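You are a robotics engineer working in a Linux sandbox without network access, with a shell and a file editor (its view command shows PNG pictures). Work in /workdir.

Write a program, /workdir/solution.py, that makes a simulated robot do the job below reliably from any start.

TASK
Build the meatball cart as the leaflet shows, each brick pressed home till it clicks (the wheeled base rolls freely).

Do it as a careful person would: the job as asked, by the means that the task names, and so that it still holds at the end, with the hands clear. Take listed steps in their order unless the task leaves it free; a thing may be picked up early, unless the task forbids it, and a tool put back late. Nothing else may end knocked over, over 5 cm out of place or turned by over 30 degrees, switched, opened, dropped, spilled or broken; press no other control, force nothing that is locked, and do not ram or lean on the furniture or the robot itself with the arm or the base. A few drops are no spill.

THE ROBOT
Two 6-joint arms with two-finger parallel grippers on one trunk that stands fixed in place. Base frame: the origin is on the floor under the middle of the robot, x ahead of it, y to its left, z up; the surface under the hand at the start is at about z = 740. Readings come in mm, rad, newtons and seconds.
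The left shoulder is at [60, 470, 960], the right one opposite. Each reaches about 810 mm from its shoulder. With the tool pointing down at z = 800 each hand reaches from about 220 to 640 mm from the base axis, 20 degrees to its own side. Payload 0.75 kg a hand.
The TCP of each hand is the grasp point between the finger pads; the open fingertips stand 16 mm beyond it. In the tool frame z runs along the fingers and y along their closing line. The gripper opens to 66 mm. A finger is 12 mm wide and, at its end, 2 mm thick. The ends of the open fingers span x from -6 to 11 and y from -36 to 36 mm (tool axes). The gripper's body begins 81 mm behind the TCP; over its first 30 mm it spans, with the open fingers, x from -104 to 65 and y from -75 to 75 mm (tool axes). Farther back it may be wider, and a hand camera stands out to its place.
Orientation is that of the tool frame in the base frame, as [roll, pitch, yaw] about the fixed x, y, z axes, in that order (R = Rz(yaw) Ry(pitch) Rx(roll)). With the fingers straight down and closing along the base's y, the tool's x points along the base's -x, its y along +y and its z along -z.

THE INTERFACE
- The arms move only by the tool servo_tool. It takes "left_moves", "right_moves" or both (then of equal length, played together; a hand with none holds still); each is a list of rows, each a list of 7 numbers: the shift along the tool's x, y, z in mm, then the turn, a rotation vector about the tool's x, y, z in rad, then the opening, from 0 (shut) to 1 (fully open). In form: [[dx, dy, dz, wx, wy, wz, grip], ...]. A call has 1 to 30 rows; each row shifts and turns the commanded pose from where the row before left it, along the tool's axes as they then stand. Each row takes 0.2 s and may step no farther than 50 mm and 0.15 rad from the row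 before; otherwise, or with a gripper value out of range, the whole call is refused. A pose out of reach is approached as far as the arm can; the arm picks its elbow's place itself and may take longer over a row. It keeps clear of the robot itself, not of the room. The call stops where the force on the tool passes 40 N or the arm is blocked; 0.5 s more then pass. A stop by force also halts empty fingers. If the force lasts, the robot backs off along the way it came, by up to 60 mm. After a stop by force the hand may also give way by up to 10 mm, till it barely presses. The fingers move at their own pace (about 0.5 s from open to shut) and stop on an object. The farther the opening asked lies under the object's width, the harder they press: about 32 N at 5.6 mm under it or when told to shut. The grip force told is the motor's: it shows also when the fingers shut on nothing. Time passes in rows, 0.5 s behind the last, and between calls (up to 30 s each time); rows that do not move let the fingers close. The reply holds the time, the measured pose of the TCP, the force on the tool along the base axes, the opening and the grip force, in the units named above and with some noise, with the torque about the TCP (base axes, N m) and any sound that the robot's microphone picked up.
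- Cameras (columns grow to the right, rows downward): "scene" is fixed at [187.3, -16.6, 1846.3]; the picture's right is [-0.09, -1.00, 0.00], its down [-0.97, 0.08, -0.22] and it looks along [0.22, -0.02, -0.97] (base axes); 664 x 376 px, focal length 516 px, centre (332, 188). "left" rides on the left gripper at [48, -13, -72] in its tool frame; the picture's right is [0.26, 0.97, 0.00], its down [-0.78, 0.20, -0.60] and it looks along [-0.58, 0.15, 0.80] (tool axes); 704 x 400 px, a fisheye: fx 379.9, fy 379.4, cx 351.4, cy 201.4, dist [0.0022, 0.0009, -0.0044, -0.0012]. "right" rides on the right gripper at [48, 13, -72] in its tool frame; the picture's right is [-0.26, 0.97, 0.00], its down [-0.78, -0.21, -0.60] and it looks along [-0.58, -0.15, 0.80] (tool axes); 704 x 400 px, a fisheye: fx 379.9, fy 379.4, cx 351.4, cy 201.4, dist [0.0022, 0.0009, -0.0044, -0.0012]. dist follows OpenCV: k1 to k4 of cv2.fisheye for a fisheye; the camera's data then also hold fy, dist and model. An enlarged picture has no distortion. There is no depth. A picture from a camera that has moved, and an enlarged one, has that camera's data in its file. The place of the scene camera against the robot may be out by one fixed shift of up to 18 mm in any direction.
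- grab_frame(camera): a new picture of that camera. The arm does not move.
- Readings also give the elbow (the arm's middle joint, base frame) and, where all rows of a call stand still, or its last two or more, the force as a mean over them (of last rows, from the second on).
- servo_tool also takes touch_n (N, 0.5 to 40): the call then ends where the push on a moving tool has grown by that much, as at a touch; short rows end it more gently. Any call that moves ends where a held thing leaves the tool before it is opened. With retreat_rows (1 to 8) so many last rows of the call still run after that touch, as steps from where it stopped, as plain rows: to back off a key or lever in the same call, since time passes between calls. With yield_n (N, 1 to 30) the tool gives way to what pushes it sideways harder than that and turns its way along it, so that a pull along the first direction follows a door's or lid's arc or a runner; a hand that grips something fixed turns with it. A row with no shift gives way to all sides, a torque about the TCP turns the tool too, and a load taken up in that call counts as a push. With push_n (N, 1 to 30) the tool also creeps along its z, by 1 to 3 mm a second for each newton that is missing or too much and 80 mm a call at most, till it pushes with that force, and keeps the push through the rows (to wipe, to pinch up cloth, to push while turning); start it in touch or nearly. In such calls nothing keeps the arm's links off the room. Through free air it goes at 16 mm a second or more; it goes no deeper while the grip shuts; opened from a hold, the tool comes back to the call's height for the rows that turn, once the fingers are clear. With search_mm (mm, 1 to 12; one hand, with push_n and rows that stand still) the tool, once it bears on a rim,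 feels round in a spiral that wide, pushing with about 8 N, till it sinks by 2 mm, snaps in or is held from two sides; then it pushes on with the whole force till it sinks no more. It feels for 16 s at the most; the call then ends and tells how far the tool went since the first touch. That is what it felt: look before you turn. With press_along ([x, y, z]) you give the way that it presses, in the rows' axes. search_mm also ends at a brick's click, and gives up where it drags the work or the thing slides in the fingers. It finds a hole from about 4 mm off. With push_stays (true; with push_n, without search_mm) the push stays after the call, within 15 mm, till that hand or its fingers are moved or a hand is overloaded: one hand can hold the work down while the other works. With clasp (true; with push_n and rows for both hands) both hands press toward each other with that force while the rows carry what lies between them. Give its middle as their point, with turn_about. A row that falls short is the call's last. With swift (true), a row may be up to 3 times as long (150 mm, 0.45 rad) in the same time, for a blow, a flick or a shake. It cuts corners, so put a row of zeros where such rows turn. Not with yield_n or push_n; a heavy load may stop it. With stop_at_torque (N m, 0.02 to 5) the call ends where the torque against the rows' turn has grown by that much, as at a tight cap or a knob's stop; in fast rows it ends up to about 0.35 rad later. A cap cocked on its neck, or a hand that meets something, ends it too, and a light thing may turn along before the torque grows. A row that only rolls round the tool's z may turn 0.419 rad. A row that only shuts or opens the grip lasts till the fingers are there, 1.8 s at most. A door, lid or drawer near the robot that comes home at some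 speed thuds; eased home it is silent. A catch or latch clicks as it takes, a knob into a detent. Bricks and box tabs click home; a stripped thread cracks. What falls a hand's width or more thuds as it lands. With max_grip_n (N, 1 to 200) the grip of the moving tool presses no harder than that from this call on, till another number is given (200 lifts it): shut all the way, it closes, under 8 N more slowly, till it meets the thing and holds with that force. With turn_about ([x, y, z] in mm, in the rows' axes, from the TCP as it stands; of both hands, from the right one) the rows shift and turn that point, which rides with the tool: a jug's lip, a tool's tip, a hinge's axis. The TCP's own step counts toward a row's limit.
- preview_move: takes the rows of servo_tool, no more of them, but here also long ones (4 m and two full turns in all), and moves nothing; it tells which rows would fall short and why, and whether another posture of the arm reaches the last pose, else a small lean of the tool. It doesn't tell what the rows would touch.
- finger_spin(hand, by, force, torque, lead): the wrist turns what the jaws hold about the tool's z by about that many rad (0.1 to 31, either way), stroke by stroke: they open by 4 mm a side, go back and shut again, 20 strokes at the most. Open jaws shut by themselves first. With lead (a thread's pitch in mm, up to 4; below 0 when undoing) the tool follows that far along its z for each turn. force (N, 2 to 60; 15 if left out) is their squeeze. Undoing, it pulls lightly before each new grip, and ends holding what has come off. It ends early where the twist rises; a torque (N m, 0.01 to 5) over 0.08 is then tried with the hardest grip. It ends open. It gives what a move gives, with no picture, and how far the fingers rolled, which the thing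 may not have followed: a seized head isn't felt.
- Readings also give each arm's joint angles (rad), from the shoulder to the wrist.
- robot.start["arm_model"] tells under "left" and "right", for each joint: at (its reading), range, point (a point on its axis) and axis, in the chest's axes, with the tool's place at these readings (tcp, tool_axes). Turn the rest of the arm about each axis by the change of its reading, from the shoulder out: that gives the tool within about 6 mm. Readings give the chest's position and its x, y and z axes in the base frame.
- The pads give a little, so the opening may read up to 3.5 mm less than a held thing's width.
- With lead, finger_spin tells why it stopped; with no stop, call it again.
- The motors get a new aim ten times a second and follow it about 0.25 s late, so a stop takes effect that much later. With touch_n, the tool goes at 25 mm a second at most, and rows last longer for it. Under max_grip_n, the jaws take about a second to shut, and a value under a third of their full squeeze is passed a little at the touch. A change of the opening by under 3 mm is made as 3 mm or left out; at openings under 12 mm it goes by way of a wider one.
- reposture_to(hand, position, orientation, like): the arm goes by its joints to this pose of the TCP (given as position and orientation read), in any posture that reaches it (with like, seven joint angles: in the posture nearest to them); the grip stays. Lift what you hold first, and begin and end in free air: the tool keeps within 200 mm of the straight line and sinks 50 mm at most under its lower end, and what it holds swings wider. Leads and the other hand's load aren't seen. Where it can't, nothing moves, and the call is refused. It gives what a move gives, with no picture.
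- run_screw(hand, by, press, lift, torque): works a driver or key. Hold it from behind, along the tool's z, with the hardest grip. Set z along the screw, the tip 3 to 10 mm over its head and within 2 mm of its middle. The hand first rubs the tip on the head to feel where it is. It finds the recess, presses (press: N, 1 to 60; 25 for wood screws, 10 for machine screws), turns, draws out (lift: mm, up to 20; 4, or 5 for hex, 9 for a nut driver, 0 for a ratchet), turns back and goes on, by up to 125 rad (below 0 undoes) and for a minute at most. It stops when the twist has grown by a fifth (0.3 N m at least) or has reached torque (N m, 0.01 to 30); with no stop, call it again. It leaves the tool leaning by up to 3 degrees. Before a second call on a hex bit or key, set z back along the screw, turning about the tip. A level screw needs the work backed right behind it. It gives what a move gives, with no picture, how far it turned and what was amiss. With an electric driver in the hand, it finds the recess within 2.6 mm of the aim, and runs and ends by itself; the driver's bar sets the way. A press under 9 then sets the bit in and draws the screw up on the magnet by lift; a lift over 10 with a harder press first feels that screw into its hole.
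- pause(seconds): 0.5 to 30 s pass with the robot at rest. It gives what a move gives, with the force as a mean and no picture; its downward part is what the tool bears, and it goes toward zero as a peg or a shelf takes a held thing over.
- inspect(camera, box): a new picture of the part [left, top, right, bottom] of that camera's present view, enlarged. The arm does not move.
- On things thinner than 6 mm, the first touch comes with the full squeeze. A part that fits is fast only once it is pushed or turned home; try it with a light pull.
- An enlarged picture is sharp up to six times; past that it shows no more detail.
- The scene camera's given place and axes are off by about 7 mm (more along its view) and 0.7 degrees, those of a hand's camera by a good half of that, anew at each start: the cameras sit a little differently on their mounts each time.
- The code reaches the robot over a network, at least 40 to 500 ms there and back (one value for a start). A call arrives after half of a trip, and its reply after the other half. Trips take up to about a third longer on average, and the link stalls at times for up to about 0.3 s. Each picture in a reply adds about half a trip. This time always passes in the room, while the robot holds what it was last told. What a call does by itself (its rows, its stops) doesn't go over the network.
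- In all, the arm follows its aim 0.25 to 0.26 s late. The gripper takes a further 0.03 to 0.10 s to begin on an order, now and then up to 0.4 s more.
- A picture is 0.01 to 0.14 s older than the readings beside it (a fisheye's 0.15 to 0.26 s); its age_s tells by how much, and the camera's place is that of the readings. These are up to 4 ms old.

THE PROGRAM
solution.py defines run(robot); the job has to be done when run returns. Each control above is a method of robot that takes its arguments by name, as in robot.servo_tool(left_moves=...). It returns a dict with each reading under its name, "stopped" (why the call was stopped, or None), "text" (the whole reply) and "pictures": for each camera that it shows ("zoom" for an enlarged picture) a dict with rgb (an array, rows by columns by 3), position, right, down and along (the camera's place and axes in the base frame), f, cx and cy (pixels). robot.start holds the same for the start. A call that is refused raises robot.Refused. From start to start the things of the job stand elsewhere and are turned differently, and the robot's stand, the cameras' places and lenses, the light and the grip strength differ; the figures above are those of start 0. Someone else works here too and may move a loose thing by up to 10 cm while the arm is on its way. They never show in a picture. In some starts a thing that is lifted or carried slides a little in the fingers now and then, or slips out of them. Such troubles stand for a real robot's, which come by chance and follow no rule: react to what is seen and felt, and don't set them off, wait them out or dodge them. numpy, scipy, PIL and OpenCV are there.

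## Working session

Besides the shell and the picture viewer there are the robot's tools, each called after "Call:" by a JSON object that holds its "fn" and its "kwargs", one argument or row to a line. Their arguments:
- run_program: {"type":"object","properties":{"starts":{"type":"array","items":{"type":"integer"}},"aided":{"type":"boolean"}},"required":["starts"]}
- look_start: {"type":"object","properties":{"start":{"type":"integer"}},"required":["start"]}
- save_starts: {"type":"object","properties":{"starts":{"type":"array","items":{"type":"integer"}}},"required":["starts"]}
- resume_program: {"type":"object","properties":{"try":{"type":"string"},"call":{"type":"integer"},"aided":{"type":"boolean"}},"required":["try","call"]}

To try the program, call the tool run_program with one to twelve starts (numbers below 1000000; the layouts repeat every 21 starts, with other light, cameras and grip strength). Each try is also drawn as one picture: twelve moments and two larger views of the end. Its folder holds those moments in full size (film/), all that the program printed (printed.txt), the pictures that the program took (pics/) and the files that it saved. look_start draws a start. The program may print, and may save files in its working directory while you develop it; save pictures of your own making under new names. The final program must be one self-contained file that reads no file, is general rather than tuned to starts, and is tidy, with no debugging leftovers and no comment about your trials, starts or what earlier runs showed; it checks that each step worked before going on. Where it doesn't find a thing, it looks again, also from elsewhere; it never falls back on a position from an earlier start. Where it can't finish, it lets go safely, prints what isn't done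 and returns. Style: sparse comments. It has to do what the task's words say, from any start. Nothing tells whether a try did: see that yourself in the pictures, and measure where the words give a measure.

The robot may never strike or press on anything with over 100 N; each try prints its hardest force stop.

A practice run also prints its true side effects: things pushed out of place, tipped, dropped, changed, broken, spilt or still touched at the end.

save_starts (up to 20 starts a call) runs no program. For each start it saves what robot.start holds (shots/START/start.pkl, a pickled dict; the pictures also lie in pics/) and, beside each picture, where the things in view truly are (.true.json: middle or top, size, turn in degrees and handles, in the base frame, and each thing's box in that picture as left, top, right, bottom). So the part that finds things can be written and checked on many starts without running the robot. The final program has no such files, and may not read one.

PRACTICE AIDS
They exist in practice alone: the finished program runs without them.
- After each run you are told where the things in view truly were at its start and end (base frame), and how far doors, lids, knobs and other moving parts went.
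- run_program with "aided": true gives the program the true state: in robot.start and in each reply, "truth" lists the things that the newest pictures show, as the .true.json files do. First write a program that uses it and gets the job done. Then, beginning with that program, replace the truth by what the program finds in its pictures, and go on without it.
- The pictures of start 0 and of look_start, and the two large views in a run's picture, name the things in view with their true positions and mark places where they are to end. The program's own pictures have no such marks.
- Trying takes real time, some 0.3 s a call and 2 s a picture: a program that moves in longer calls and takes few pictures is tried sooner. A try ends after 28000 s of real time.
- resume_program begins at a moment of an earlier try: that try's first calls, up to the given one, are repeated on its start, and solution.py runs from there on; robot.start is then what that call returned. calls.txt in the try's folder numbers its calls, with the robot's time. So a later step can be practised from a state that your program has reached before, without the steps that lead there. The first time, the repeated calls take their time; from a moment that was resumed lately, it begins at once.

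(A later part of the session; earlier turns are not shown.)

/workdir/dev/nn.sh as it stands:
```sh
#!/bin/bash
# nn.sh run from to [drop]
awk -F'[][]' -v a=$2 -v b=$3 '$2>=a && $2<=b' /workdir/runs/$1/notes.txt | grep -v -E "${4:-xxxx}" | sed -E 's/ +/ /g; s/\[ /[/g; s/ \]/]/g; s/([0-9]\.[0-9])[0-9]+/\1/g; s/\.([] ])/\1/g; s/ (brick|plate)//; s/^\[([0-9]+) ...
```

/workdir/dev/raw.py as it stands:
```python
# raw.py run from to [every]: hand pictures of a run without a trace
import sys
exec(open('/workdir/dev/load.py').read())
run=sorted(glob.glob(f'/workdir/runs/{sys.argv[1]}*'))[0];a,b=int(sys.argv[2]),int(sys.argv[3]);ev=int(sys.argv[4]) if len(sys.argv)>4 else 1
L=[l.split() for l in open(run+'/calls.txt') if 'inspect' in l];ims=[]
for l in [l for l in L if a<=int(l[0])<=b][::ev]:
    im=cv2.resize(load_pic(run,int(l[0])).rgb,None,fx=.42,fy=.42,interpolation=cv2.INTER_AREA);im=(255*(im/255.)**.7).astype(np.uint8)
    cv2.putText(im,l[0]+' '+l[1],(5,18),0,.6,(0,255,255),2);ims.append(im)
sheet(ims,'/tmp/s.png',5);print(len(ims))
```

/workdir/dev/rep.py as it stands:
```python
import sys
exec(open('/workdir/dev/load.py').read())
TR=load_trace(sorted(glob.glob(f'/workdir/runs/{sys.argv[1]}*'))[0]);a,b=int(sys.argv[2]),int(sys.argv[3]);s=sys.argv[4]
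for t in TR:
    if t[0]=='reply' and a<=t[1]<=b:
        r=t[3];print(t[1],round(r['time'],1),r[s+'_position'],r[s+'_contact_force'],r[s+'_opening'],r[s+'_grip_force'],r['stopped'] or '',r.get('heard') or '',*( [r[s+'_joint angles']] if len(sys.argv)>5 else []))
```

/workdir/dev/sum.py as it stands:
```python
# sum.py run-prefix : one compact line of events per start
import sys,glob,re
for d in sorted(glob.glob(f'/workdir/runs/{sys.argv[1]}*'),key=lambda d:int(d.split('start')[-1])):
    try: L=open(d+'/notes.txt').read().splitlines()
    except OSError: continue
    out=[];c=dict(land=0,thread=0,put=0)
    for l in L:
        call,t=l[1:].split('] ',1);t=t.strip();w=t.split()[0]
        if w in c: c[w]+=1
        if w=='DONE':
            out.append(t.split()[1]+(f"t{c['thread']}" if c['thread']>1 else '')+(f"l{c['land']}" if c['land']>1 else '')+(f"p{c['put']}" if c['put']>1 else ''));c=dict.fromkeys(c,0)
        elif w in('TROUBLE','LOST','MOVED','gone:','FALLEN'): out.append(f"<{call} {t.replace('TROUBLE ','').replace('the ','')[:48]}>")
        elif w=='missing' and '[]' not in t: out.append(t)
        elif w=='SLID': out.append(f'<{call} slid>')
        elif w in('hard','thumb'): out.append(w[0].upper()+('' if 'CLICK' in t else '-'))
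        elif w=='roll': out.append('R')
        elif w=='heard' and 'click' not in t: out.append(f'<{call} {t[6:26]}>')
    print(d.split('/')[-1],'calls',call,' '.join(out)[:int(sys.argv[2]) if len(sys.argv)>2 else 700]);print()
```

Call:
{"fn": "run_program", "kwargs": {
  "starts": [55,56,57,58,59,60,61,63,64,69]
}}

```text
start 55: the program ran to its end; ended at 1375 s after 834 calls; force stops 0; side effects: none; picture: runs/046_start55/film.png
truly, at the start (base frame, mm): dark grey wheeled base middle [515.0, 428.0, 758.0], turned 73.0 degrees; blue two-by-four brick middle [545.0, -125.0, 752.0], turned 69.0 degrees; blue two-by-four brick middle [233.0, 517.0, 752.0], turned 65.0 degrees; white one-by-four brick middle [340.0, 474.0, 752.0], turned -177.0 degrees; light green round brick middle [290.0, 23.0, 752.0], turned 78.0 degrees; yellow three-by-four building plate middle [310.0, -260.0, 745.0], turned -77.0 degrees; yellow three-by-four building plate middle [346.0, 254.0, 745.0], turned 30.0 degrees; grey round brick middle [562.0, 8.0, 752.0], turned -149.0 degrees; black two-by-two building plate middle [328.0, -419.0, 745.0], turned -90.0 degrees; orange two-by-two brick middle [242.0, 413.0, 752.0], turned -40.0 degrees; white round brick middle [495.0, -246.0, 752.0], turned 35.0 degrees; red round brick middle [339.0, 82.0, 752.0], turned -98.0 degrees; brown round brick middle [407.0, 187.0, 752.0], turned 71.0 degrees; white one-by-four window frame middle [331.0, 325.0, 761.0], turned -15.0 degrees; white one-by-four window frame middle [325.0, 169.0, 761.0], turned -177.0 degrees; red two-by-eight building plate middle [418.0, 83.0, 745.0], turned 81.0 degrees
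truly, at the end (base frame, mm): dark grey wheeled base middle [461.0, 495.0, 758.0], turned -18.0 degrees; blue two-by-four brick middle [507.0, 480.0, 784.0], turned -108.0 degrees; blue two-by-four brick middle [415.0, 510.0, 784.0], turned 72.0 degrees; white one-by-four brick middle [453.0, 472.0, 784.0], turned 162.0 degrees; light green round brick middle [466.0, 510.0, 784.0], turned 162.0 degrees; yellow three-by-four building plate middle [499.0, 483.0, 797.0], turned -108.0 degrees; yellow three-by-four building plate middle [423.0, 507.0, 797.0], turned -108.0 degrees; black two-by-two building plate middle [466.0, 510.0, 816.0], turned -18.0 degrees; orange two-by-two brick middle [430.0, 505.0, 809.0], turned -18.0 degrees; white round brick middle [486.0, 470.0, 809.0], turned 72.0 degrees; red round brick middle [431.0, 480.0, 809.0], turned -156.0 degrees; brown round brick middle [491.0, 510.0, 809.0], turned 80.0 degrees; white one-by-four window frame middle [408.0, 512.0, 819.0], turned 72.0 degrees; white one-by-four window frame middle [514.0, 478.0, 819.0], turned -108.0 degrees; red two-by-eight building plate middle [461.0, 495.0, 841.0], turned 162.0 degrees; red two-by-three sloped brick middle [499.0, 483.0, 854.0], turned -18.0 degrees
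The cart is built, and every part has clicked.

start 56: the program ran to its end; ended at 1967 s after 933 calls; force stops 0; side effects: none; picture: runs/046_start56/film.png
truly, at the start (base frame, mm): dark grey wheeled base middle [543.0, 146.0, 758.0], turned 76.0 degrees; blue two-by-four brick middle [611.0, -247.0, 752.0], turned -77.0 degrees; blue two-by-four brick middle [351.0, 259.0, 752.0], turned -133.0 degrees; white one-by-four brick middle [360.0, 70.0, 752.0], turned 97.0 degrees; light green round brick middle [539.0, -429.0, 752.0], turned -59.0 degrees; yellow three-by-four building plate middle [471.0, -217.0, 745.0], turned 89.0 degrees; yellow three-by-four building plate middle [413.0, -101.0, 745.0], turned 21.0 degrees; grey round brick middle [468.0, -306.0, 752.0], turned 72.0 degrees; black two-by-two building plate middle [514.0, -25.0, 745.0], turned -24.0 degrees; orange two-by-two brick middle [380.0, 188.0, 752.0], turned -55.0 degrees; white round brick middle [532.0, -315.0, 752.0], turned 75.0 degrees; red round brick middle [425.0, 303.0, 752.0], turned -8.0 degrees; brown round brick middle [337.0, -50.0, 752.0], turned -151.0 degrees; white one-by-four window frame middle [265.0, 107.0, 761.0], turned -83.0 degrees; white one-by-four window frame middle [384.0, -414.0, 761.0], turned 23.0 degrees; red two-by-eight building plate middle [460.0, -479.0, 745.0], turned 98.0 degrees
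truly, at the end (base frame, mm): dark grey wheeled base middle [433.0, 365.0, 758.0], turned -41.0 degrees; blue two-by-four brick middle [470.0, 333.0, 784.0], turned 49.0 degrees; blue two-by-four brick middle [397.0, 396.0, 784.0], turned -131.0 degrees; white one-by-four brick middle [418.0, 346.0, 784.0], turned 139.0 degrees; light green round brick middle [444.0, 377.0, 784.0], turned 49.0 degrees; yellow three-by-four building plate middle [464.0, 338.0, 796.0], turned 49.0 degrees; yellow three-by-four building plate middle [403.0, 391.0, 797.0], turned 49.0 degrees; grey round brick middle [444.0, 377.0, 803.0], turned 139.0 degrees; black two-by-two building plate middle [444.0, 377.0, 816.0], turned -41.0 degrees; orange two-by-two brick middle [409.0, 386.0, 809.0], turned -41.0 degrees; white round brick middle [447.0, 332.0, 809.0], turned 139.0 degrees; red round brick middle [400.0, 362.0, 809.0], turned -115.0 degrees; brown round brick middle [467.0, 367.0, 809.0], turned 12.0 degrees; white one-by-four window frame middle [391.0, 401.0, 819.0], turned 49.0 degrees; white one-by-four window frame middle [476.0, 328.0, 819.0], turned -131.0 degrees; red two-by-eight building plate middle [434.0, 365.0, 841.0], turned 139.0 degrees
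The cart is built, and every part has clicked.

start 57: the program ran to its end; ended at 1800 s after 1103 calls; force stops 7, the hardest at 42 N; side effects: none; picture: runs/046_start57/film.png
truly, at the start (base frame, mm): dark grey wheeled base middle [565.0, 299.0, 758.0], turned -156.0 degrees; blue two-by-four brick middle [396.0, -354.0, 752.0], turned 96.0 degrees; blue two-by-four brick middle [435.0, 212.0, 752.0], turned -96.0 degrees; white one-by-four brick middle [432.0, 82.0, 752.0], turned -140.0 degrees; light green round brick middle [541.0, -226.0, 752.0], turned -14.0 degrees; yellow three-by-four building plate middle [548.0, -397.0, 745.0], turned -97.0 degrees; yellow three-by-four building plate middle [530.0, 47.0, 745.0], turned 79.0 degrees; grey round brick middle [519.0, -53.0, 752.0], turned 177.0 degrees; black two-by-two building plate middle [583.0, -151.0, 745.0], turned 1.0 degrees; orange two-by-two brick middle [382.0, 477.0, 752.0], turned 6.0 degrees; white round brick middle [338.0, -382.0, 752.0], turned 131.0 degrees; red round brick middle [559.0, 108.0, 752.0], turned 161.0 degrees; brown round brick middle [367.0, 206.0, 752.0], turned -52.0 degrees; white one-by-four window frame middle [366.0, -29.0, 761.0], turned -80.0 degrees; white one-by-four window frame middle [397.0, -92.0, 761.0], turned -168.0 degrees; red two-by-eight building plate middle [283.0, -254.0, 745.0], turned -75.0 degrees
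truly, at the end (base frame, mm): dark grey wheeled base middle [433.0, 345.0, 758.0], turned 4.0 degrees; blue two-by-four brick middle [386.0, 341.0, 784.0], turned 94.0 degrees; blue two-by-four brick middle [481.0, 348.0, 784.0], turned -86.0 degrees; white one-by-four brick middle [432.0, 368.0, 784.0], turned -176.0 degrees; light green round brick middle [435.0, 328.0, 784.0], turned 94.0 degrees; yellow three-by-four building plate middle [393.0, 342.0, 797.0], turned 94.0 degrees; yellow three-by-four building plate middle [473.0, 347.0, 796.0], turned -86.0 degrees; grey round brick middle [435.0, 328.0, 803.0], turned -86.0 degrees; black two-by-two building plate middle [435.0, 328.0, 816.0], turned 94.0 degrees; orange two-by-two brick middle [465.0, 347.0, 809.0], turned 4.0 degrees; white round brick middle [400.0, 358.0, 809.0], turned -176.0 degrees; brown round brick middle [411.0, 319.0, 809.0], turned 164.0 degrees; white one-by-four window frame middle [489.0, 349.0, 819.0], turned 94.0 degrees; white one-by-four window frame middle [378.0, 341.0, 819.0], turned 94.0 degrees; red two-by-eight building plate middle [433.0, 345.0, 841.0], turned 4.0 degrees; red two-by-three sloped brick middle [473.0, 347.0, 854.0], turned 4.0 degrees
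Not done: 1 of the parts came loose and did not click again.

start 58: the program ran to its end; ended at 1404 s after 815 calls; force stops 1, the hardest at 44 N; side effects: none; picture: runs/046_start58/film.png
truly, at the start (base frame, mm): dark grey wheeled base middle [625.0, 362.0, 758.0], turned 56.0 degrees; blue two-by-four brick middle [537.0, -45.0, 752.0], turned -175.0 degrees; blue two-by-four brick middle [433.0, 235.0, 752.0], turned -108.0 degrees; white one-by-four brick middle [355.0, 153.0, 752.0], turned 158.0 degrees; light green round brick middle [343.0, -381.0, 752.0], turned -53.0 degrees; yellow three-by-four building plate middle [641.0, -110.0, 745.0], turned 56.0 degrees; yellow three-by-four building plate middle [640.0, 117.0, 745.0], turned 33.0 degrees; grey round brick middle [325.0, 26.0, 752.0], turned -74.0 degrees; black two-by-two building plate middle [348.0, -193.0, 745.0], turned -174.0 degrees; orange two-by-two brick middle [501.0, 236.0, 752.0], turned 121.0 degrees; white round brick middle [625.0, 29.0, 752.0], turned 131.0 degrees; red round brick middle [449.0, -75.0, 752.0], turned -103.0 degrees; brown round brick middle [631.0, 180.0, 752.0], turned 3.0 degrees; white one-by-four window frame middle [588.0, 569.0, 761.0], turned 74.0 degrees; white one-by-four window frame middle [531.0, -385.0, 761.0], turned 108.0 degrees; red two-by-eight building plate middle [609.0, -256.0, 745.0], turned 72.0 degrees
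truly, at the end (base frame, mm): dark grey wheeled base middle [477.0, 401.0, 758.0], turned 14.0 degrees; blue two-by-four brick middle [523.0, 413.0, 784.0], turned 104.0 degrees; blue two-by-four brick middle [430.0, 390.0, 784.0], turned -76.0 degrees; white one-by-four brick middle [482.0, 378.0, 784.0], turned -166.0 degrees; yellow three-by-four building plate middle [438.0, 392.0, 796.0], turned 104.0 degrees; yellow three-by-four building plate middle [515.0, 411.0, 796.0], turned -76.0 degrees; grey round brick middle [473.0, 417.0, 803.0], turned 14.0 degrees; black two-by-two building plate middle [473.0, 417.0, 816.0], turned 14.0 degrees; orange two-by-two brick middle [446.0, 394.0, 809.0], turned -166.0 degrees; white round brick middle [511.0, 394.0, 809.0], turned -76.0 degrees; red round brick middle [459.0, 372.0, 809.0], turned -108.0 degrees; brown round brick middle [494.0, 431.0, 809.0], turned 40.0 degrees; white one-by-four window frame middle [422.0, 388.0, 819.0], turned 104.0 degrees; white one-by-four window frame middle [531.0, 415.0, 819.0], turned -76.0 degrees; red two-by-eight building plate middle [476.0, 402.0, 841.0], turned -166.0 degrees; red two-by-three sloped brick middle [438.0, 392.0, 854.0], turned -166.0 degrees
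The cart is built, and every part has clicked.

start 59: the program ran to its end; ended at 1880 s after 1035 calls; force stops 0; side effects: none; picture: runs/046_start59/film.png
truly, at the start (base frame, mm): dark grey wheeled base middle [601.0, 230.0, 758.0], turned 109.0 degrees; blue two-by-four brick middle [525.0, -116.0, 752.0], turned 84.0 degrees; blue two-by-four brick middle [470.0, 354.0, 752.0], turned 21.0 degrees; white one-by-four brick middle [352.0, -127.0, 752.0], turned 115.0 degrees; light green round brick middle [361.0, -254.0, 752.0], turned -177.0 degrees; yellow three-by-four building plate middle [404.0, -382.0, 745.0], turned 128.0 degrees; yellow three-by-four building plate middle [532.0, -11.0, 745.0], turned 81.0 degrees; grey round brick middle [282.0, -308.0, 752.0], turned -16.0 degrees; black two-by-two building plate middle [560.0, -223.0, 745.0], turned 60.0 degrees; orange two-by-two brick middle [294.0, -159.0, 752.0], turned 85.0 degrees; white round brick middle [503.0, -328.0, 752.0], turned -99.0 degrees; red round brick middle [337.0, 44.0, 752.0], turned 163.0 degrees; brown round brick middle [589.0, 78.0, 752.0], turned 175.0 degrees; white one-by-four window frame middle [445.0, 33.0, 761.0], turned 119.0 degrees; white one-by-four window frame middle [516.0, -269.0, 761.0], turned 180.0 degrees; red two-by-eight building plate middle [513.0, -502.0, 745.0], turned 65.0 degrees
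truly, at the end (base frame, mm): dark grey wheeled base middle [415.0, 295.0, 758.0], turned -51.0 degrees; blue two-by-four brick middle [384.0, 332.0, 784.0], turned -141.0 degrees; blue two-by-four brick middle [445.0, 257.0, 784.0], turned 39.0 degrees; white one-by-four brick middle [433.0, 310.0, 784.0], turned 129.0 degrees; light green round brick middle [402.0, 284.0, 784.0], turned -141.0 degrees; yellow three-by-four building plate middle [440.0, 264.0, 797.0], turned -141.0 degrees; yellow three-by-four building plate middle [389.0, 326.0, 797.0], turned 39.0 degrees; grey round brick middle [402.0, 284.0, 803.0], turned 39.0 degrees; black two-by-two building plate middle [402.0, 284.0, 816.0], turned 129.0 degrees; orange two-by-two brick middle [435.0, 270.0, 809.0], turned 129.0 degrees; white round brick middle [407.0, 329.0, 809.0], turned -51.0 degrees; red round brick middle [449.0, 291.0, 809.0], turned -98.0 degrees; brown round brick middle [381.0, 298.0, 809.0], turned 45.0 degrees; white one-by-four window frame middle [450.0, 251.0, 819.0], turned -141.0 degrees; white one-by-four window frame middle [379.0, 338.0, 819.0], turned 39.0 degrees; red two-by-eight building plate middle [415.0, 295.0, 841.0], turned -51.0 degrees
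The cart is built, and every part has clicked.

start 60: the program ran to its end; ended at 1423 s after 910 calls; force stops 2, the hardest at 44 N; side effects: none; picture: runs/046_start60/film.png
truly, at the start (base frame, mm): dark grey wheeled base middle [407.0, 156.0, 758.0], turned -76.0 degrees; blue two-by-four brick middle [271.0, 44.0, 752.0], turned 149.0 degrees; blue two-by-four brick middle [455.0, 454.0, 752.0], turned -25.0 degrees; white one-by-four brick middle [503.0, 316.0, 752.0], turned 105.0 degrees; light green round brick middle [288.0, -22.0, 752.0], turned 113.0 degrees; yellow three-by-four building plate middle [324.0, -352.0, 745.0], turned 168.0 degrees; yellow three-by-four building plate middle [343.0, 586.0, 745.0], turned -101.0 degrees; grey round brick middle [534.0, -186.0, 752.0], turned -175.0 degrees; black two-by-two building plate middle [391.0, -226.0, 745.0], turned 134.0 degrees; orange two-by-two brick middle [543.0, 17.0, 752.0], turned -99.0 degrees; white round brick middle [459.0, -264.0, 752.0], turned -68.0 degrees; red round brick middle [418.0, 557.0, 752.0], turned -128.0 degrees; brown round brick middle [305.0, 189.0, 752.0], turned 147.0 degrees; white one-by-four window frame middle [434.0, 335.0, 761.0], turned -12.0 degrees; white one-by-four window frame middle [239.0, -362.0, 761.0], turned -46.0 degrees; red two-by-eight building plate middle [408.0, -44.0, 745.0], turned -60.0 degrees
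truly, at the end (base frame, mm): dark grey wheeled base middle [357.0, 207.0, 758.0], turned -67.0 degrees; blue two-by-four brick middle [376.0, 163.0, 784.0], turned -157.0 degrees; blue two-by-four brick middle [339.0, 251.0, 784.0], turned 23.0 degrees; white one-by-four brick middle [335.0, 198.0, 784.0], turned 113.0 degrees; light green round brick middle [372.0, 213.0, 784.0], turned 113.0 degrees; yellow three-by-four building plate middle [373.0, 170.0, 797.0], turned 23.0 degrees; yellow three-by-four building plate middle [342.0, 244.0, 797.0], turned 23.0 degrees; grey round brick middle [372.0, 213.0, 803.0], turned -157.0 degrees; black two-by-two building plate middle [372.0, 213.0, 816.0], turned -157.0 degrees; orange two-by-two brick middle [345.0, 237.0, 809.0], turned -67.0 degrees; white round brick middle [355.0, 171.0, 809.0], turned 113.0 degrees; red round brick middle [326.0, 220.0, 809.0], turned 63.0 degrees; brown round brick middle [389.0, 194.0, 809.0], turned 142.0 degrees; white one-by-four window frame middle [335.0, 259.0, 819.0], turned 23.0 degrees; white one-by-four window frame middle [379.0, 155.0, 819.0], turned -157.0 degrees; red two-by-eight building plate middle [357.0, 207.0, 841.0], turned 113.0 degrees
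The cart is built, and every part has clicked.

start 61: the program ran to its end; ended at 1512 s after 776 calls; force stops 0; side effects: none; picture: runs/046_start61/film.png
truly, at the start (base frame, mm): dark grey wheeled base middle [572.0, 303.0, 758.0], turned 177.0 degrees; blue two-by-four brick middle [545.0, -69.0, 752.0], turned 147.0 degrees; blue two-by-four brick middle [424.0, 314.0, 752.0], turned 45.0 degrees; white one-by-four brick middle [499.0, 494.0, 752.0], turned 114.0 degrees; light green round brick middle [386.0, -296.0, 752.0], turned 33.0 degrees; yellow three-by-four building plate middle [404.0, -179.0, 745.0], turned 139.0 degrees; yellow three-by-four building plate middle [357.0, 128.0, 745.0], turned 141.0 degrees; grey round brick middle [473.0, -365.0, 752.0], turned -108.0 degrees; black two-by-two building plate middle [332.0, 235.0, 745.0], turned -12.0 degrees; orange two-by-two brick middle [499.0, 390.0, 752.0], turned -140.0 degrees; white round brick middle [511.0, -271.0, 752.0], turned 8.0 degrees; red round brick middle [493.0, 95.0, 752.0], turned -38.0 degrees; brown round brick middle [700.0, 277.0, 752.0], turned -129.0 degrees; white one-by-four window frame middle [266.0, 520.0, 761.0], turned -64.0 degrees; white one-by-four window frame middle [253.0, -166.0, 761.0], turned 158.0 degrees; red two-by-eight building plate middle [417.0, -450.0, 745.0], turned 155.0 degrees
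truly, at the end (base frame, mm): dark grey wheeled base middle [449.0, 493.0, 758.0], turned -153.0 degrees; blue two-by-four brick middle [492.0, 515.0, 784.0], turned 117.0 degrees; blue two-by-four brick middle [406.0, 471.0, 784.0], turned -63.0 degrees; white one-by-four brick middle [460.0, 472.0, 784.0], turned -153.0 degrees; yellow three-by-four building plate middle [485.0, 512.0, 797.0], turned -63.0 degrees; yellow three-by-four building plate middle [414.0, 475.0, 796.0], turned 117.0 degrees; black two-by-two building plate middle [442.0, 508.0, 816.0], turned 117.0 degrees; orange two-by-two brick middle [421.0, 479.0, 809.0], turned -63.0 degrees; white round brick middle [485.0, 494.0, 809.0], turned 117.0 degrees; red round brick middle [439.0, 461.0, 809.0], turned -177.0 degrees; brown round brick middle [460.0, 526.0, 809.0], turned -154.0 degrees; white one-by-four window frame middle [399.0, 468.0, 819.0], turned -63.0 degrees; white one-by-four window frame middle [499.0, 519.0, 819.0], turned 117.0 degrees; red two-by-eight building plate middle [449.0, 493.0, 841.0], turned 27.0 degrees; red two-by-three sloped brick middle [485.0, 512.0, 854.0], turned 27.0 degrees; red two-by-three sloped brick middle [414.0, 475.0, 854.0], turned -153.0 degrees
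The cart is built, and every part has clicked.

start 63: the program ran to its end; ended at 1233 s after 741 calls; force stops 1, the hardest at 42 N; side effects: none; picture: runs/046_start63/film.png
truly, at the start (base frame, mm): dark grey wheeled base middle [520.0, -4.0, 758.0], turned 179.0 degrees; blue two-by-four brick middle [307.0, -173.0, 752.0], turned -87.0 degrees; blue two-by-four brick middle [415.0, 317.0, 752.0], turned -3.0 degrees; white one-by-four brick middle [276.0, 293.0, 752.0], turned 94.0 degrees; light green round brick middle [440.0, -232.0, 752.0], turned 150.0 degrees; yellow three-by-four building plate middle [220.0, -361.0, 745.0], turned 111.0 degrees; yellow three-by-four building plate middle [567.0, 137.0, 745.0], turned 76.0 degrees; grey round brick middle [434.0, -513.0, 752.0], turned -97.0 degrees; black two-by-two building plate middle [462.0, -144.0, 745.0], turned 84.0 degrees; orange two-by-two brick middle [320.0, -81.0, 752.0], turned 88.0 degrees; white round brick middle [218.0, -99.0, 752.0], turned 33.0 degrees; red round brick middle [263.0, 174.0, 752.0], turned 104.0 degrees; brown round brick middle [407.0, -73.0, 752.0], turned 11.0 degrees; white one-by-four window frame middle [406.0, 93.0, 761.0], turned -110.0 degrees; white one-by-four window frame middle [503.0, -220.0, 761.0], turned -121.0 degrees; red two-by-eight building plate middle [352.0, -298.0, 745.0], turned -4.0 degrees
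truly, at the end (base frame, mm): dark grey wheeled base middle [459.0, -553.0, 758.0], turned -37.0 degrees; blue two-by-four brick middle [498.0, -582.0, 784.0], turned 53.0 degrees; blue two-by-four brick middle [421.0, -524.0, 784.0], turned 53.0 degrees; white one-by-four brick middle [474.0, -534.0, 784.0], turned -37.0 degrees; light green round brick middle [450.0, -566.0, 784.0], turned 143.0 degrees; yellow three-by-four building plate middle [491.0, -578.0, 796.0], turned 53.0 degrees; yellow three-by-four building plate middle [428.0, -529.0, 797.0], turned 53.0 degrees; black two-by-two building plate middle [450.0, -566.0, 816.0], turned 143.0 degrees; orange two-by-two brick middle [485.0, -573.0, 809.0], turned -37.0 degrees; white round brick middle [444.0, -521.0, 809.0], turned -37.0 degrees; red round brick middle [493.0, -549.0, 809.0], turned 78.0 degrees; brown round brick middle [426.0, -558.0, 809.0], turned 99.0 degrees; white one-by-four window frame middle [415.0, -519.0, 819.0], turned -127.0 degrees; white one-by-four window frame middle [504.0, -587.0, 819.0], turned 53.0 degrees; red two-by-eight building plate middle [459.0, -553.0, 841.0], turned -37.0 degrees; red two-by-three sloped brick middle [491.0, -578.0, 854.0], turned -37.0 degrees
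The cart is built, and every part has clicked.

start 64: the program ran to its end; ended at 1404 s after 841 calls; force stops 0; side effects: none; picture: runs/046_start64/film.png
truly, at the start (base frame, mm): dark grey wheeled base middle [601.0, 329.0, 758.0], turned -19.0 degrees; blue two-by-four brick middle [315.0, -101.0, 752.0], turned -17.0 degrees; blue two-by-four brick middle [516.0, 132.0, 752.0], turned -12.0 degrees; white one-by-four brick middle [452.0, 263.0, 752.0], turned -81.0 degrees; light green round brick middle [577.0, -321.0, 752.0], turned -140.0 degrees; yellow three-by-four building plate middle [592.0, -125.0, 745.0], turned -170.0 degrees; yellow three-by-four building plate middle [401.0, 383.0, 745.0], turned -33.0 degrees; grey round brick middle [388.0, -103.0, 752.0], turned -41.0 degrees; black two-by-two building plate middle [336.0, 1.0, 745.0], turned 113.0 degrees; orange two-by-two brick middle [400.0, 178.0, 752.0], turned 100.0 degrees; white round brick middle [541.0, 54.0, 752.0], turned -11.0 degrees; red round brick middle [270.0, 380.0, 752.0], turned 67.0 degrees; brown round brick middle [483.0, 0.0, 752.0], turned -16.0 degrees; white one-by-four window frame middle [462.0, 520.0, 761.0], turned -78.0 degrees; white one-by-four window frame middle [285.0, -233.0, 761.0], turned 57.0 degrees; red two-by-eight building plate middle [388.0, -412.0, 745.0], turned -180.0 degrees
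truly, at the end (base frame, mm): dark grey wheeled base middle [452.0, 550.0, 758.0], turned -14.0 degrees; blue two-by-four brick middle [499.0, 539.0, 784.0], turned -104.0 degrees; blue two-by-four brick middle [405.0, 562.0, 784.0], turned 76.0 degrees; white one-by-four brick middle [446.0, 527.0, 784.0], turned -14.0 degrees; light green round brick middle [456.0, 566.0, 784.0], turned -14.0 degrees; yellow three-by-four building plate middle [491.0, 541.0, 796.0], turned 76.0 degrees; yellow three-by-four building plate middle [413.0, 560.0, 797.0], turned -104.0 degrees; grey round brick middle [456.0, 566.0, 803.0], turned -14.0 degrees; black two-by-two building plate middle [456.0, 566.0, 816.0], turned 166.0 degrees; orange two-by-two brick middle [421.0, 558.0, 809.0], turned 166.0 degrees; white round brick middle [479.0, 527.0, 809.0], turned -14.0 degrees; red round brick middle [423.0, 533.0, 809.0], turned -5.0 degrees; brown round brick middle [481.0, 568.0, 809.0], turned 22.0 degrees; white one-by-four window frame middle [398.0, 564.0, 819.0], turned 76.0 degrees; white one-by-four window frame middle [506.0, 537.0, 819.0], turned -104.0 degrees; red two-by-eight building plate middle [452.0, 550.0, 841.0], turned -14.0 degrees
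The cart is built, and every part has clicked.

start 69: the program ran to its end; ended at 2529 s after 1443 calls; force stops 11, the hardest at 51 N; side effects: none; picture: runs/046_start69/film.png
truly, at the start (base frame, mm): dark grey wheeled base middle [682.0, 162.0, 758.0], turned -76.0 degrees; blue two-by-four brick middle [633.0, -543.0, 752.0], turned -91.0 degrees; blue two-by-four brick middle [637.0, 37.0, 752.0], turned -124.0 degrees; white one-by-four brick middle [559.0, 67.0, 752.0], turned -121.0 degrees; light green round brick middle [590.0, -421.0, 752.0], turned 22.0 degrees; yellow three-by-four building plate middle [424.0, -624.0, 745.0], turned -90.0 degrees; yellow three-by-four building plate middle [486.0, -40.0, 745.0], turned 34.0 degrees; grey round brick middle [455.0, -364.0, 752.0], turned -118.0 degrees; black two-by-two building plate middle [519.0, -338.0, 745.0], turned 7.0 degrees; orange two-by-two brick middle [402.0, 280.0, 752.0], turned 83.0 degrees; white round brick middle [387.0, -99.0, 752.0], turned -161.0 degrees; red round brick middle [489.0, -153.0, 752.0], turned 126.0 degrees; brown round brick middle [553.0, 9.0, 752.0], turned -158.0 degrees; white one-by-four window frame middle [428.0, 389.0, 761.0], turned 59.0 degrees; white one-by-four window frame middle [434.0, -195.0, 761.0], turned -176.0 degrees; red two-by-eight building plate middle [572.0, -236.0, 745.0], turned 19.0 degrees
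truly, at the end (base frame, mm): dark grey wheeled base middle [507.0, 303.0, 758.0], turned 3.0 degrees; blue two-by-four brick middle [555.0, 306.0, 784.0], turned 93.0 degrees; blue two-by-four brick middle [459.0, 301.0, 784.0], turned 93.0 degrees; white one-by-four brick middle [508.0, 279.0, 784.0], turned -177.0 degrees; light green round brick middle [506.0, 319.0, 784.0], turned -177.0 degrees; yellow three-by-four building plate middle [547.0, 305.0, 797.0], turned -87.0 degrees; yellow three-by-four building plate middle [467.0, 301.0, 796.0], turned 93.0 degrees; grey round brick middle [506.0, 319.0, 803.0], turned -177.0 degrees; black two-by-two building plate middle [506.0, 319.0, 816.0], turned -177.0 degrees; orange two-by-two brick middle [475.0, 302.0, 809.0], turned 93.0 degrees; white round brick middle [539.0, 289.0, 809.0], turned -87.0 degrees; red round brick middle [484.0, 278.0, 809.0], turned 104.0 degrees; white one-by-four window frame middle [451.0, 300.0, 819.0], turned -87.0 degrees; white one-by-four window frame middle [562.0, 306.0, 819.0], turned -87.0 degrees; red two-by-eight building plate middle [506.0, 303.0, 841.0], turned 3.0 degrees; red two-by-three sloped brick middle [546.0, 306.0, 854.0], turned 3.0 degrees
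The cart is built, and every part has clicked.
```

```bash
cd /workdir && python3 dev/sum.py 046 1300
```

```text
046_start55 calls 832 0p2 1 H 2t2l2 <229 slid> 3l3 H T- 4 H R T- 5 6l2 7 8 9 10l2 <552 brown 1x1 round brick cannot be pressed on as it> 11l2 12 13 14 15 <705 slid> R 16t2 H 17t2l2 18

046_start56 calls 931 <59 stopped in row 5 (left hand): held thing left to> <59 LOST wheeled base 0.0 [550.36 148.51 783.22]> <66 wheeled base needs another grip> <68 wheeled base needs another grip> 0l3p2 1l2 <207 slid> <222 slid> <222 white 1x4 brick has turned in fingers> 2t2 3 <311 gone: yellow 3x4 plate [371.  62.] 311> <311 yellow 3x4 plate was not where it had been> <321 slid> H- <346 slid> T 4l2 H- <426 slid> T 5l3 6l4 7l2 8 9 10 11 12t2l2 13l2 14 15 16 17 18

046_start57 calls 1100 <52 wheeled base needs another grip> 0l5p2 <167 gone: white 1x4 brick [432.  80.] 167> 1 2l2 3 H T- 4l2 <324 stopped in row 1 (right hand): force on tool pas> H- T 5 6 7 <469 pop> T- 8 T- 9 <581 slid> <600 slid> <605 red 1x1 round brick has turned in fingers> T- 10t2l6 <688 slid> T- 11l2 12 <789 slid> 13 T- T- T- 14 T- 15 <933 slid> T- 16t2 <976 slid> T- 17 T- 18 T- T- T-

046_start58 calls 813 <44 slid> 0l2p2 1l4 2t2 3 H- T- 4l2 H- T 5 6 <419 slid> 7 <461 slid> 8 9 <524 slid> 10 <563 slid> 11 H 12 13 14 15 <722 slid> 16 H 17 18

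046_start59 calls 1033 0p2 1 2 <198 slid> 3 H- T 4 H- <307 slid> T 5 6 <397 pop> T 7 8 9 10 <539 slid> <546 brown 1x1 round brick cannot be pressed on as it> <564 slid> <566 brown 1x1 round brick cannot be pressed on as it> <586 slid> H- <605 slid> <643 slid> <648 cart is not where it was> <658 MOVED cart 36> 11t5l5p5 <716 window frame needs another grip> <719 window frame needs another grip> 12 13 <816 pop> 14 15 <853 slid> H 16l8 <961 slid> <978 slid> 17 18

046_start60 calls 908 0p2 1l3 2 3l2 H- <209 slid> <238 yellow 3x4 plate cannot be pressed on as it is h> <280 yellow 3x4 plate cannot be pressed on as it is h> H- T 4l7p2 H R T- 5l2 6 H 7l2 8 9 <593 slid> H- <610 slid> T 10 11 <663 slid> 12 13 14 15 R 16t2l2 <851 slid> <861 slid> H 17t2l2 18

046_start61 calls 774 0p2 <105 slid> 1l2 2 <181 MOVED red sloped brick 27> 3 H T- 4 H T- 5 6l2 7l3 8 9 10l2 11 <537 slid> 12 13 14 15l2 <675 slid> H 16 <705 slid> <721 slid> 17l2 18

046_start63 calls 739 0l2p2 1 H 2 3 H T- 4 H- T 5 6 7 8 9l2 10 11 H 12 H 13t2l2 14 15l2 16 17 18

046_start64 calls 839 <52 gone: white 2x2 brick [480. 420.] 52> <52 white 2x2 brick was not where it had been> 0p2 1 2 3 H T- 4l2 H T- 5 6 7l2 8l2 9 10l8 <548 slid> <571 brown 1x1 round brick cannot be pressed on as it> 11p3 H 12 13 14 15l3 <755 slid> 16 H 17 18

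046_start69 calls 1441 <126 slid> 0p6 1 2 3 <289 yellow 3x4 plate needs another grip> H- T 4 H T- 5l2p3 6 7 8 9 <578 slid> 10 <620 slid> <643 slid> <645 slid> H 11 12 H <802 pop> T- T- T- T- T- T- 13l2p5 <959 red 2x8 plate needs another grip> H <1005 pop> T <1022 pop> T- T- T- T- T- T- T- T- T- T- T- 14l3p5 <1176 white 2x2 brick needs another grip> <1190 cart is not where it was> H <1275 pop> R <1277 pop> T- T- T T- 15l6 T 16 H 17 18
```

```bash
cd /workdir && bash dev/nn.sh 046_start57 440 560 'settled|held|weak' | grep -v -E 'look [a-z]+ ?[0-9a-z]* ?[a-z]* \(' | head -50; python3 dev/rep.py 046_start57 462 480 right;  python3 dev/rep.py 046_start57 462 480 left; grep -n "heard" runs/046_start57/notes.txt | sed 's/^[0-9]*://' | tr '\n' ' '
```

```text
442 pick black 2x2 left [431 105] cost 3 tilt -0.0 off 0 z 0.8 open 45.6 
446 at [-0.6 0.0 1.0] [-8 8 8]
447 shut 30.7 33.0
449 look 
449 mount black 2x2 gate 4.3 [0 0 0] roll -0.3
460 heard click
460 land [-0.9 0.0 2.7] 7.0 -> [0.4 -0.2 -0.5] 17.0 CLICK
461 home [-0.0 -0.2 -0.6] 25.7
465 DONE 7 black 2x2 loose 0 cpu 61
465 pick white round right [337 -383] cost 5 tilt -0.0 off 0 z 6.2 open 45.6 
468 at [0.2 1.8 -0.3] [3 0 5]
469 heard pop
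469 shut 30.0 33.2
471 look 
471 put white round [290 10] 0.0
473 look 
474 down [0.0 -0.2 0.1 -0.1 0.0 0.0] [0.3 0 9.3]
478 pick white round left [290 10] cost 1 tilt -0.0 off 0 z 9.7 open 45.6 
482 at [0.0 -0.8 -1.1] [-7 11 4]
483 at [2.9 0.2 2.0] [-0 0 4]
484 at [1.8 -0.5 -0.4] [-1 2 4]
485 shut 30.0 32.1
487 look 
487 mount white round gate 4.3 [0 0 0] roll 0.0
498 heard click
498 land [-1.3 -0.1 3.3] 7.7 -> [1.0 -0.1 -0.2] 18.5 CLICK
499 home [0.1 -0.2 -0.3] 27.0
514 thumb [32 -16 76.4] [-0.4 0.2 0.1] [1.4 0.4 37.1] 
517 DONE 8 white round loose 1 cpu 67
517 pick orange 2x2 left [383 476] cost 2 tilt -0.0 off 0 z 9.7 open 45.6 
520 at [-1.1 -0.3 -0.5] [-2 0 4]
521 shut 30.3 32.9
523 look 
523 mount orange 2x2 gate 19.2 [-1 0 0] roll -0.2
530 thread [-1.7 1.6 14.2 -0.1 -0.1 0.0] [1 -0 4]
537 heard click
537 land [1.2 -0.3 2.8] 8.0 -> [3.5 -0.6 -0.6] 16.4 CLICK
539 home [0.0 -0.5 -0.8] 28.4
552 thumb [-32 0 76.4] [-1.0 0.2 -0.2] [0.2 0.7 36.1] 
555 DONE 9 orange 2x2 loose 1 cpu 70
555 pick red 1x1 round left [559 107] cost 11 tilt 0.1 off 2 z 9.7 open 29.6 
558 at [-0.6 0.3 -1.1] [-1 1 4]
559 at [2.3 0.5 -3.2] [-1 1 3]
560 at [-0.7 -0.1 1.0] [-2 2 3]
462 759.3 [390.7, -572.1, 1067.1] [3.8, -1.9, -0.1] 38.9 0.1  
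463 760.6 [390.7, -572.1, 1067.2] [4.7, -0.4, -0.3] 38.9 0.0  
464 762.6 [390.6, -572.1, 1067.3] [4.2, -0.6, -0.2] 38.9 0.1  
466 769.5 [343.5, -378.4, 813.6] [2.6, -0.8, 4.7] 45.9 0.1  
468 772.3 [341.1, -378.8, 762.3] [2.8, 0.1, 4.7] 45.9 0.1  
469 773.8 [341.0, -378.8, 762.2] [-0.1, -0.1, 3.9] 30.0 33.2  pop
470 775.4 [345.7, -377.2, 787.5] [-0.8, -0.7, -9.4] 30.0 32.9  
472 781.5 [291.8, 15.0, 790.3] [2.0, 2.4, 3.6] 30.0 32.4  
474 783.6 [292.0, 15.6, 766.2] [0.3, 0.0, 9.3] 30.0 32.5  
475 784.5 [292.0, 15.4, 766.3] [0.0, 0.9, -2.4] 30.0 32.7  
476 785.5 [291.4, 14.5, 763.6] [8.7, 15.7, -4.8] 39.2 0.0  
477 788.1 [291.7, 15.0, 815.1] [0.4, 2.5, -6.8] 39.2 0.0  
479 794.5 [392.2, -571.4, 1063.7] [6.2, -1.2, -2.5] 39.2 0.0  
480 797.7 [392.2, -571.4, 1064.4] [6.5, -1.6, -2.0] 39.2 0.0  
462 759.3 [436.4, 328.2, 826.9] [2.4, -0.8, 0.4] 30.7 32.8  
463 760.6 [437.7, 328.0, 827.2] [3.3, -1.0, -2.3] 35.5 0.1  
464 762.6 [436.1, 327.2, 858.7] [0.4, -0.6, -6.8] 35.5 0.1  
466 769.5 [437.8, 327.0, 860.7] [1.0, -0.3, -4.7] 35.5 0.0  
468 772.3 [437.9, 326.9, 861.6] [2.1, -0.3, -4.9] 35.5 0.1  
469 773.8 [438.1, 326.8, 861.9] [1.7, -0.8, -4.9] 35.5 0.0  pop
470 775.4 [438.3, 326.8, 862.0] [1.9, -0.7, -4.1] 35.5 0.0  
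472 781.5 [439.0, 326.6, 862.9] [1.9, -0.7, -3.5] 35.5 0.1  
474 783.6 [439.1, 326.5, 863.2] [2.3, -0.8, -4.0] 35.5 0.1  
475 784.5 [439.2, 326.5, 863.3] [1.5, -0.7, -3.0] 35.5 0.1  
476 785.5 [439.2, 326.5, 863.4] [2.0, -0.1, -2.7] 35.5 0.1  
477 788.1 [439.0, 326.3, 863.7] [2.2, -0.8, -3.1] 35.5 0.0  
479 794.5 [439.4, 326.6, 864.4] [2.4, -0.9, -2.7] 35.5 0.1  
480 797.7 [286.5, 13.0, 813.2] [-6.2, 11.0, 1.9] 45.9 0.0  
[136] heard click [176] heard click [210] heard click [249] heard click [302] heard click [383] heard click [421] heard click [460] heard click [469] heard pop [498] heard click [537] heard click [650] heard click [710] heard click [760] heard click [805] heard click [838] heard click [901] heard click [950] heard click [987] heard click [1039] heard click 
```

```bash
cd /workdir && bash dev/nn.sh 046_start69 725 1300 'settled|held|weak|look| at |shut|down|along|eased|anchored' | cut -c1-100 | head -120
```

```text
733 put window frame [530 70] 0.0
740 pick window frame left [534 72] cost 24 tilt -0.4 off 0 z 25.4 open 29.6 
746 put window frame [530 70] 0.0
753 pick window frame left [534 73] cost 24 tilt -0.4 off 0 z 25.4 open 29.6 
759 put window frame [530 70] 0.0
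766 pick window frame left [531 72] cost 12 tilt 0.1 off 6 z 25.4 open 29.6 
774 mount window frame gate 19.2 [1 0 0] roll -1.7
784 thread [-0.0 -0.2 12.9 0.2 0.2 -0.2] [19 -5 -2]
786 land [-1.6 -0.7 3.9] -0.6 -> [-1.6 -0.7 3.9] -0.6 
788 seen [-0.3 -0.5 3.6 0.0 -0.3 -0.1] 0.6 278
797 land [-0.5 0.0 2.6] 7.2 -> [-2.5 0.0 0.0] 13.9 
799 seen [-0.1 0.0 -0.8 0.0 -0.1 -0.1] 0.7 271
801 heard click
801 hard [0.1 -0.1 -0.0] 4.9 -> [-1.5 -0.2 -3.5] 12.9 CLICK
802 heard pop
807 there? 2079
815 thumb [32 -16 76.4] [0.4 0.0 0.8] [4.2 -1.2 37.5] 
825 thumb [24 24 76.4] [3.2 1.5 4.6] [9.8 -1.8 34.6] 
835 thumb [0 -24 50.8] [1.7 0.3 5.1] [1.2 0.6 38] 
847 thumb [0 16 76.4] [1.2 1.2 0.7] [10.1 -2.1 36.5] 
859 thumb [-24 -24 76.4] [1.5 0.5 5.2] [-2.5 1.4 35.9] 
871 thumb [-32 0 76.4] [0.3 1.1 0.8] [7.8 -1.3 17.2] 
874 DONE 13 window frame loose 1 cpu 125
874 pick red 2x8 right [576 -241] cost 42 tilt -0.1 off 0 z 1.4 open 45.6 
882 put red 2x8 [470 -70] 0.0
891 pick red sloped left [439 110] cost 11 tilt -0.0 off 0 z 6.2 open 45.6 
902 put red sloped [390 430] 0.0
909 pick red 2x8 right [470 -69] cost 43 tilt -0.4 off 0 z 3.0 open 45.6 
915 put red 2x8 [510 10] 0.0
922 pick red 2x8 right [510 10] cost 44 tilt -0.6 off 0 z 3.7 open 45.6 
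928 put red 2x8 [510 60] 0.0
935 pick red 2x8 left [511 61] cost 43 tilt -0.6 off 3.8 z 9.8 open 39.0 STUDS 
950 put red 2x8 [510 50] 0.0
957 pick red 2x8 left [508 49] cost 10 tilt 0.1 off 2 z 1.4 open 45.6 
959 TROUBLE the red 2x8 needs another grip
960 pick red 2x8 left [508 49] cost 23 tilt 0.1 off 4 z 1.4 open 45.6 
968 mount red 2x8 gate 4.3 [0 0 0] roll -0.3
977 land [0.8 -0.1 4.3] 10.4 -> [1.2 0.2 4.2] 23.9 
979 seen [1.3 -0.6 4.0 0.1 -0.1 -0.0] 0.5 93
987 land [0.6 -0.3 4.1] 12.0 -> [0.9 -0.2 4.2] 23.2 
989 seen [0.0 -0.7 3.8 0.0 0.2 0.3] 0.5 112
999 land [1.0 0.2 3.6] 9.6 -> [-0.3 0.6 2.4] 22.7 
1001 seen [0.2 -0.3 2.4 0.3 -1.5 -0.1] 0.5 103
1003 heard click
1003 hard [0.1 0.3 2.4] 7.1 -> [0.3 0.6 2.6] 23.9 CLICK
1004 home [-0.2 0.8 2.6] 32.1
1005 heard pop
1014 heard click
1015 thumb [0 0 102] [1.2 -0.3 2.7] [6.8 -2.5 23.8] CLICK
1022 heard pop
1027 thumb [43 -0 102] [2.1 1.4 5.0] [-7.3 3.3 36.4] 
1040 thumb [-43 0 102] [0.3 0.0 1.5] [-3.8 1.6 0.1] 
1054 thumb [0 0 102] [1.1 0.4 2.8] [-5.4 2.4 -1.2] 
1068 thumb [43 -0 102] [2.9 0.7 4.3] [11.7 -3.3 0.9] 
1083 thumb [-43 0 102] [0.0 0.2 0.4] [-3.5 1.2 -1.3] 
1097 thumb [0 0 102] [2.4 0.0 2.6] [6.5 -2.2 0] 
1111 thumb [43 -0 102] [3.1 0.8 4.2] [8.4 -3.2 1.2] 
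1128 thumb [-43 0 102] [-0.5 0.2 0.3] [-4.7 1.2 -0.6] 
1135 there? 5135
1144 thumb [0 0 102] [1.4 -0.1 2.8] [-5.3 1.4 35.8] 
1158 thumb [-43 0 102] [1.7 0.3 1.3] [-4.9 2.4 -0.9] 
1171 thumb [43 0 102] [2.1 1.4 4.9] [0.3 0.3 37.1] 
1174 DONE 14 red 2x8 loose 2 cpu 137
1174 pick white 2x2 left [574 160] cost 7 tilt -0.1 off 0 z 6.2 open 45.6 
1176 TROUBLE the white 2x2 needs another grip
1176 pick white 2x2 left [575 159] cost 12 tilt 0.1 off 6 z 6.2 open 45.6 
1182 mount white 2x2 gate 4.3 [0 0 0] roll -0.2
1190 TROUBLE the cart is not where it was
1190 put white 2x2 [440 120] 0.0
1199 pick white 2x2 left [440 119] cost 0 tilt -0.0 off 0 z 6.2 open 45.6 
1206 mount white 2x2 gate 4.3 [0 0 0] roll -0.3
1214 land [3.7 -0.1 7.0] 11.5 -> [3.9 -0.0 7.0] 18.1 
1216 seen [0.2 -0.7 4.2 -0.2 0.6 0.0] 0.4 183
1224 land [2.8 0.0 6.7] 11.5 -> [3.5 0.1 6.8] 18.8 
1226 seen [2.2 -0.2 4.2 -0.4 1.2 0.2] 0.4 171
1233 land [2.7 0.4 6.7] 10.8 -> [2.6 0.5 6.8] 19.5 
1235 seen [1.8 0.0 4.0 -0.3 1.0 0.0] 0.4 166
1243 land [4.5 0.2 6.6] 14.1 -> [5.0 0.3 6.7] 17.5 
1245 seen [3.3 -0.2 3.9 -0.7 0.7 0.0] 0.4 156
1255 land [2.7 0.1 6.7] 10.5 -> [2.6 0.3 6.7] 18.5 
1257 seen [3.1 -0.3 6.5 0.0 -0.8 0.1] 0.4 164
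1265 land [2.8 0.1 5.6] 10.2 -> [1.2 0.5 3.2] 20.2 
1267 seen [-0.2 -0.1 3.0 -0.1 -0.5 0.1] 0.4 198
1270 CAME UP
1274 heard click, click
1274 hard [1.3 -1 3.5] 6.6 -> [-0.3 -0.4 2.4] 24.8 CLICK
1275 heard pop
1275 home [-0.3 -0.3 2.4] 33.6
1275 roll back -22.3
1276 heard click
1277 heard pop
1291 thumb [0 0 121.2] [3.0 -1.0 2.4] [6.1 -2.3 12.8] 
```

```bash
cd /workdir && bash dev/nn.sh 046_start69 1291 1445 'settled|held|weak|look| at |shut|down|along|eased|anchored' | cut -c1-100 | head -40; bash dev/nn.sh 046_start69 40 200 'settled|held|weak|look| at |shut|down|along|eased|anchored|land|seen' | cut -c1-100 | head -30; python3 dev/rep.py 046_start69 796 806 left; python3 dev/raw.py 046_start69 797 1445 4
```

```text
1291 thumb [0 0 121.2] [3.0 -1.0 2.4] [6.1 -2.3 12.8] 
1303 thumb [0 0 121.2] [1.3 -0.5 2.0] [-3 0.9 -0.7] 
1314 heard click
1315 thumb [-43 0 102] [-0.1 0.3 0.7] [5.7 -3.5 34.7] CLICK
1326 thumb [43 0 102] [4.6 2.2 8.0] [0.1 0.4 38.4] 
1329 DONE 15 white 2x2 loose 1 cpu 146
1329 pick red sloped left [380 38] cost 1 tilt -0.0 off 0 z 6.2 open 45.6 
1335 mount red sloped gate 19.2 [-1 0 0] roll -0.3
1345 thread [-1.3 0.2 15.8 -0.1 -0.3 -0.3] [-5 2 3]
1352 heard click
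1352 land [5.4 0.2 4.5] 6.4 -> [4.4 0.5 1.3] 23.6 CLICK
1353 home [-0.1 0.7 1.4] 33.8
1364 heard click
1365 thumb [-26 -0 121.2] [0.0 0.4 0.6] [8.9 -2.7 36.8] CLICK
1368 DONE 16 red sloped loose 0 cpu 148
1368 pick red sloped left [387 431] cost 2 tilt -0.0 off 0 z 6.2 open 45.6 
1374 mount red sloped gate 19.2 [1 0 0] roll -0.2
1383 thread [2.6 -2.3 13.6 -0.0 -0.0 -0.2] [22 -7 -1]
1390 land [-2.2 -0.1 4.6] -0.9 -> [-4.8 0.4 1.8] 23.3 
1392 seen [0.8 0.0 1.0 -0.2 -0.5 0.3] 0.7 150
1395 heard click
1395 hard [-0.0 0.1 1.7] 10.5 -> [-1.9 0.4 1.2] 27.4 CLICK
1396 home [-0.2 0.5 1.2] 34.0
1400 DONE 17 red sloped loose 0 cpu 150
1400 pick yellow round right [451 -522] cost 11 tilt 0.6 off 0 z 6.2 open 45.6 
1409 put yellow round [430 100] 0.0
1418 pick yellow round left [428 100] cost 1 tilt -0.0 off 0 z 6.2 open 45.6 
1426 mount yellow round gate 4.3 [0 0 0] roll -0.3
1436 heard click
1436 land [0.9 0.4 3.4] 7.4 -> [-0.5 0.5 0.2] 17.1 CLICK
1437 home [-0.2 0.8 0.3] 27.0
1441 DONE 18 yellow round loose 0 cpu 155
45 put red sloped [440 110] 0.0
52 pick red sloped left [496 225] cost 8 tilt -0.0 off 0 z 6.2 open 45.6 
59 put red sloped [380 40] 0.0
66 pick window frame left [441 386] cost 9 tilt -0.0 off 0 z 25.4 open 29.6 
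72 put window frame [390 420] 0.0
79 pick orange 2x2 left [413 277] cost 4 tilt -0.0 off 0 z 6.2 open 45.6 
85 put orange 2x2 [410 200] 0.0
92 pick wheeled base left [690 154] cost 52 tilt -0.7 off 3.8 z 35.5 open 39.0 STUDS 
105 put wheeled base [510 300] 0.0
112 pick blue 2x4 left [645 31] cost 31 tilt -0.9 off -2 z 9.7 open 66.0 
126 SLID [2.1 0.4 -0.5 0.1 7.5 0.2]
126 put blue 2x4 [580 420] 0.0
133 pick blue 2x4 left [582 419] cost 4 tilt -0.0 off 0 z 9.7 open 45.6 
139 mount blue 2x4 gate 4.3 [0 0 0] roll 1.1
150 heard click
151 home [-0.0 0.6 0.3] 32.6
155 DONE 0 blue 2x4 loose 0 cpu 33
155 pick blue 2x4 right [634 -549] cost 32 tilt 0.4 off 0 z 6.2 open 45.6 
161 put blue 2x4 [460 30] 0.0
170 pick blue 2x4 left [460 31] cost 11 tilt -0.1 off 0 z 9.7 open 45.6 
177 mount blue 2x4 gate 4.3 [0 0 0] roll 1.3
179 found: red 2x8 [577 -240] -> [577 -237] 0.4 179
186 heard click
187 home [0.4 0.9 0.2] 27.9
191 DONE 1 blue 2x4 loose 0 cpu 37
191 pick white 1x4 left [566 62] cost 29 tilt 0.6 off 0 z 6.2 open 66.0 
200 put white 1x4 [620 420] 0.0
796 1493.1 [548.9, 319.1, 840.2] [2.9, -0.2, 10.0] 14.4 25.4  
797 1494.2 [547.8, 318.9, 839.8] [-5.4, 1.2, 13.9] 14.4 24.7  
798 1495.3 [547.6, 318.7, 839.7] [-9.8, 2.8, 4.9] 14.4 24.9  
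800 1497.0 [547.9, 318.9, 839.8] [3.1, -0.1, 13.8] 14.4 25.3  
801 1498.1 [546.2, 318.6, 836.3] [-0.5, 0.0, 12.9] 15.2 25.5  click
802 1499.0 [544.4, 319.0, 828.4] [0.7, -0.9, -7.0] 14.1 24.7  pop
803 1500.2 [546.2, 319.1, 831.6] [2.9, -0.8, -4.4] 19.8 0.1  
804 1502.3 [548.5, 319.2, 865.9] [0.7, -0.9, -6.7] 19.8 0.1  
806 1508.0 [503.1, 307.2, 945.0] [7.1, -1.9, -2.9] 65.7 0.0  
27
```

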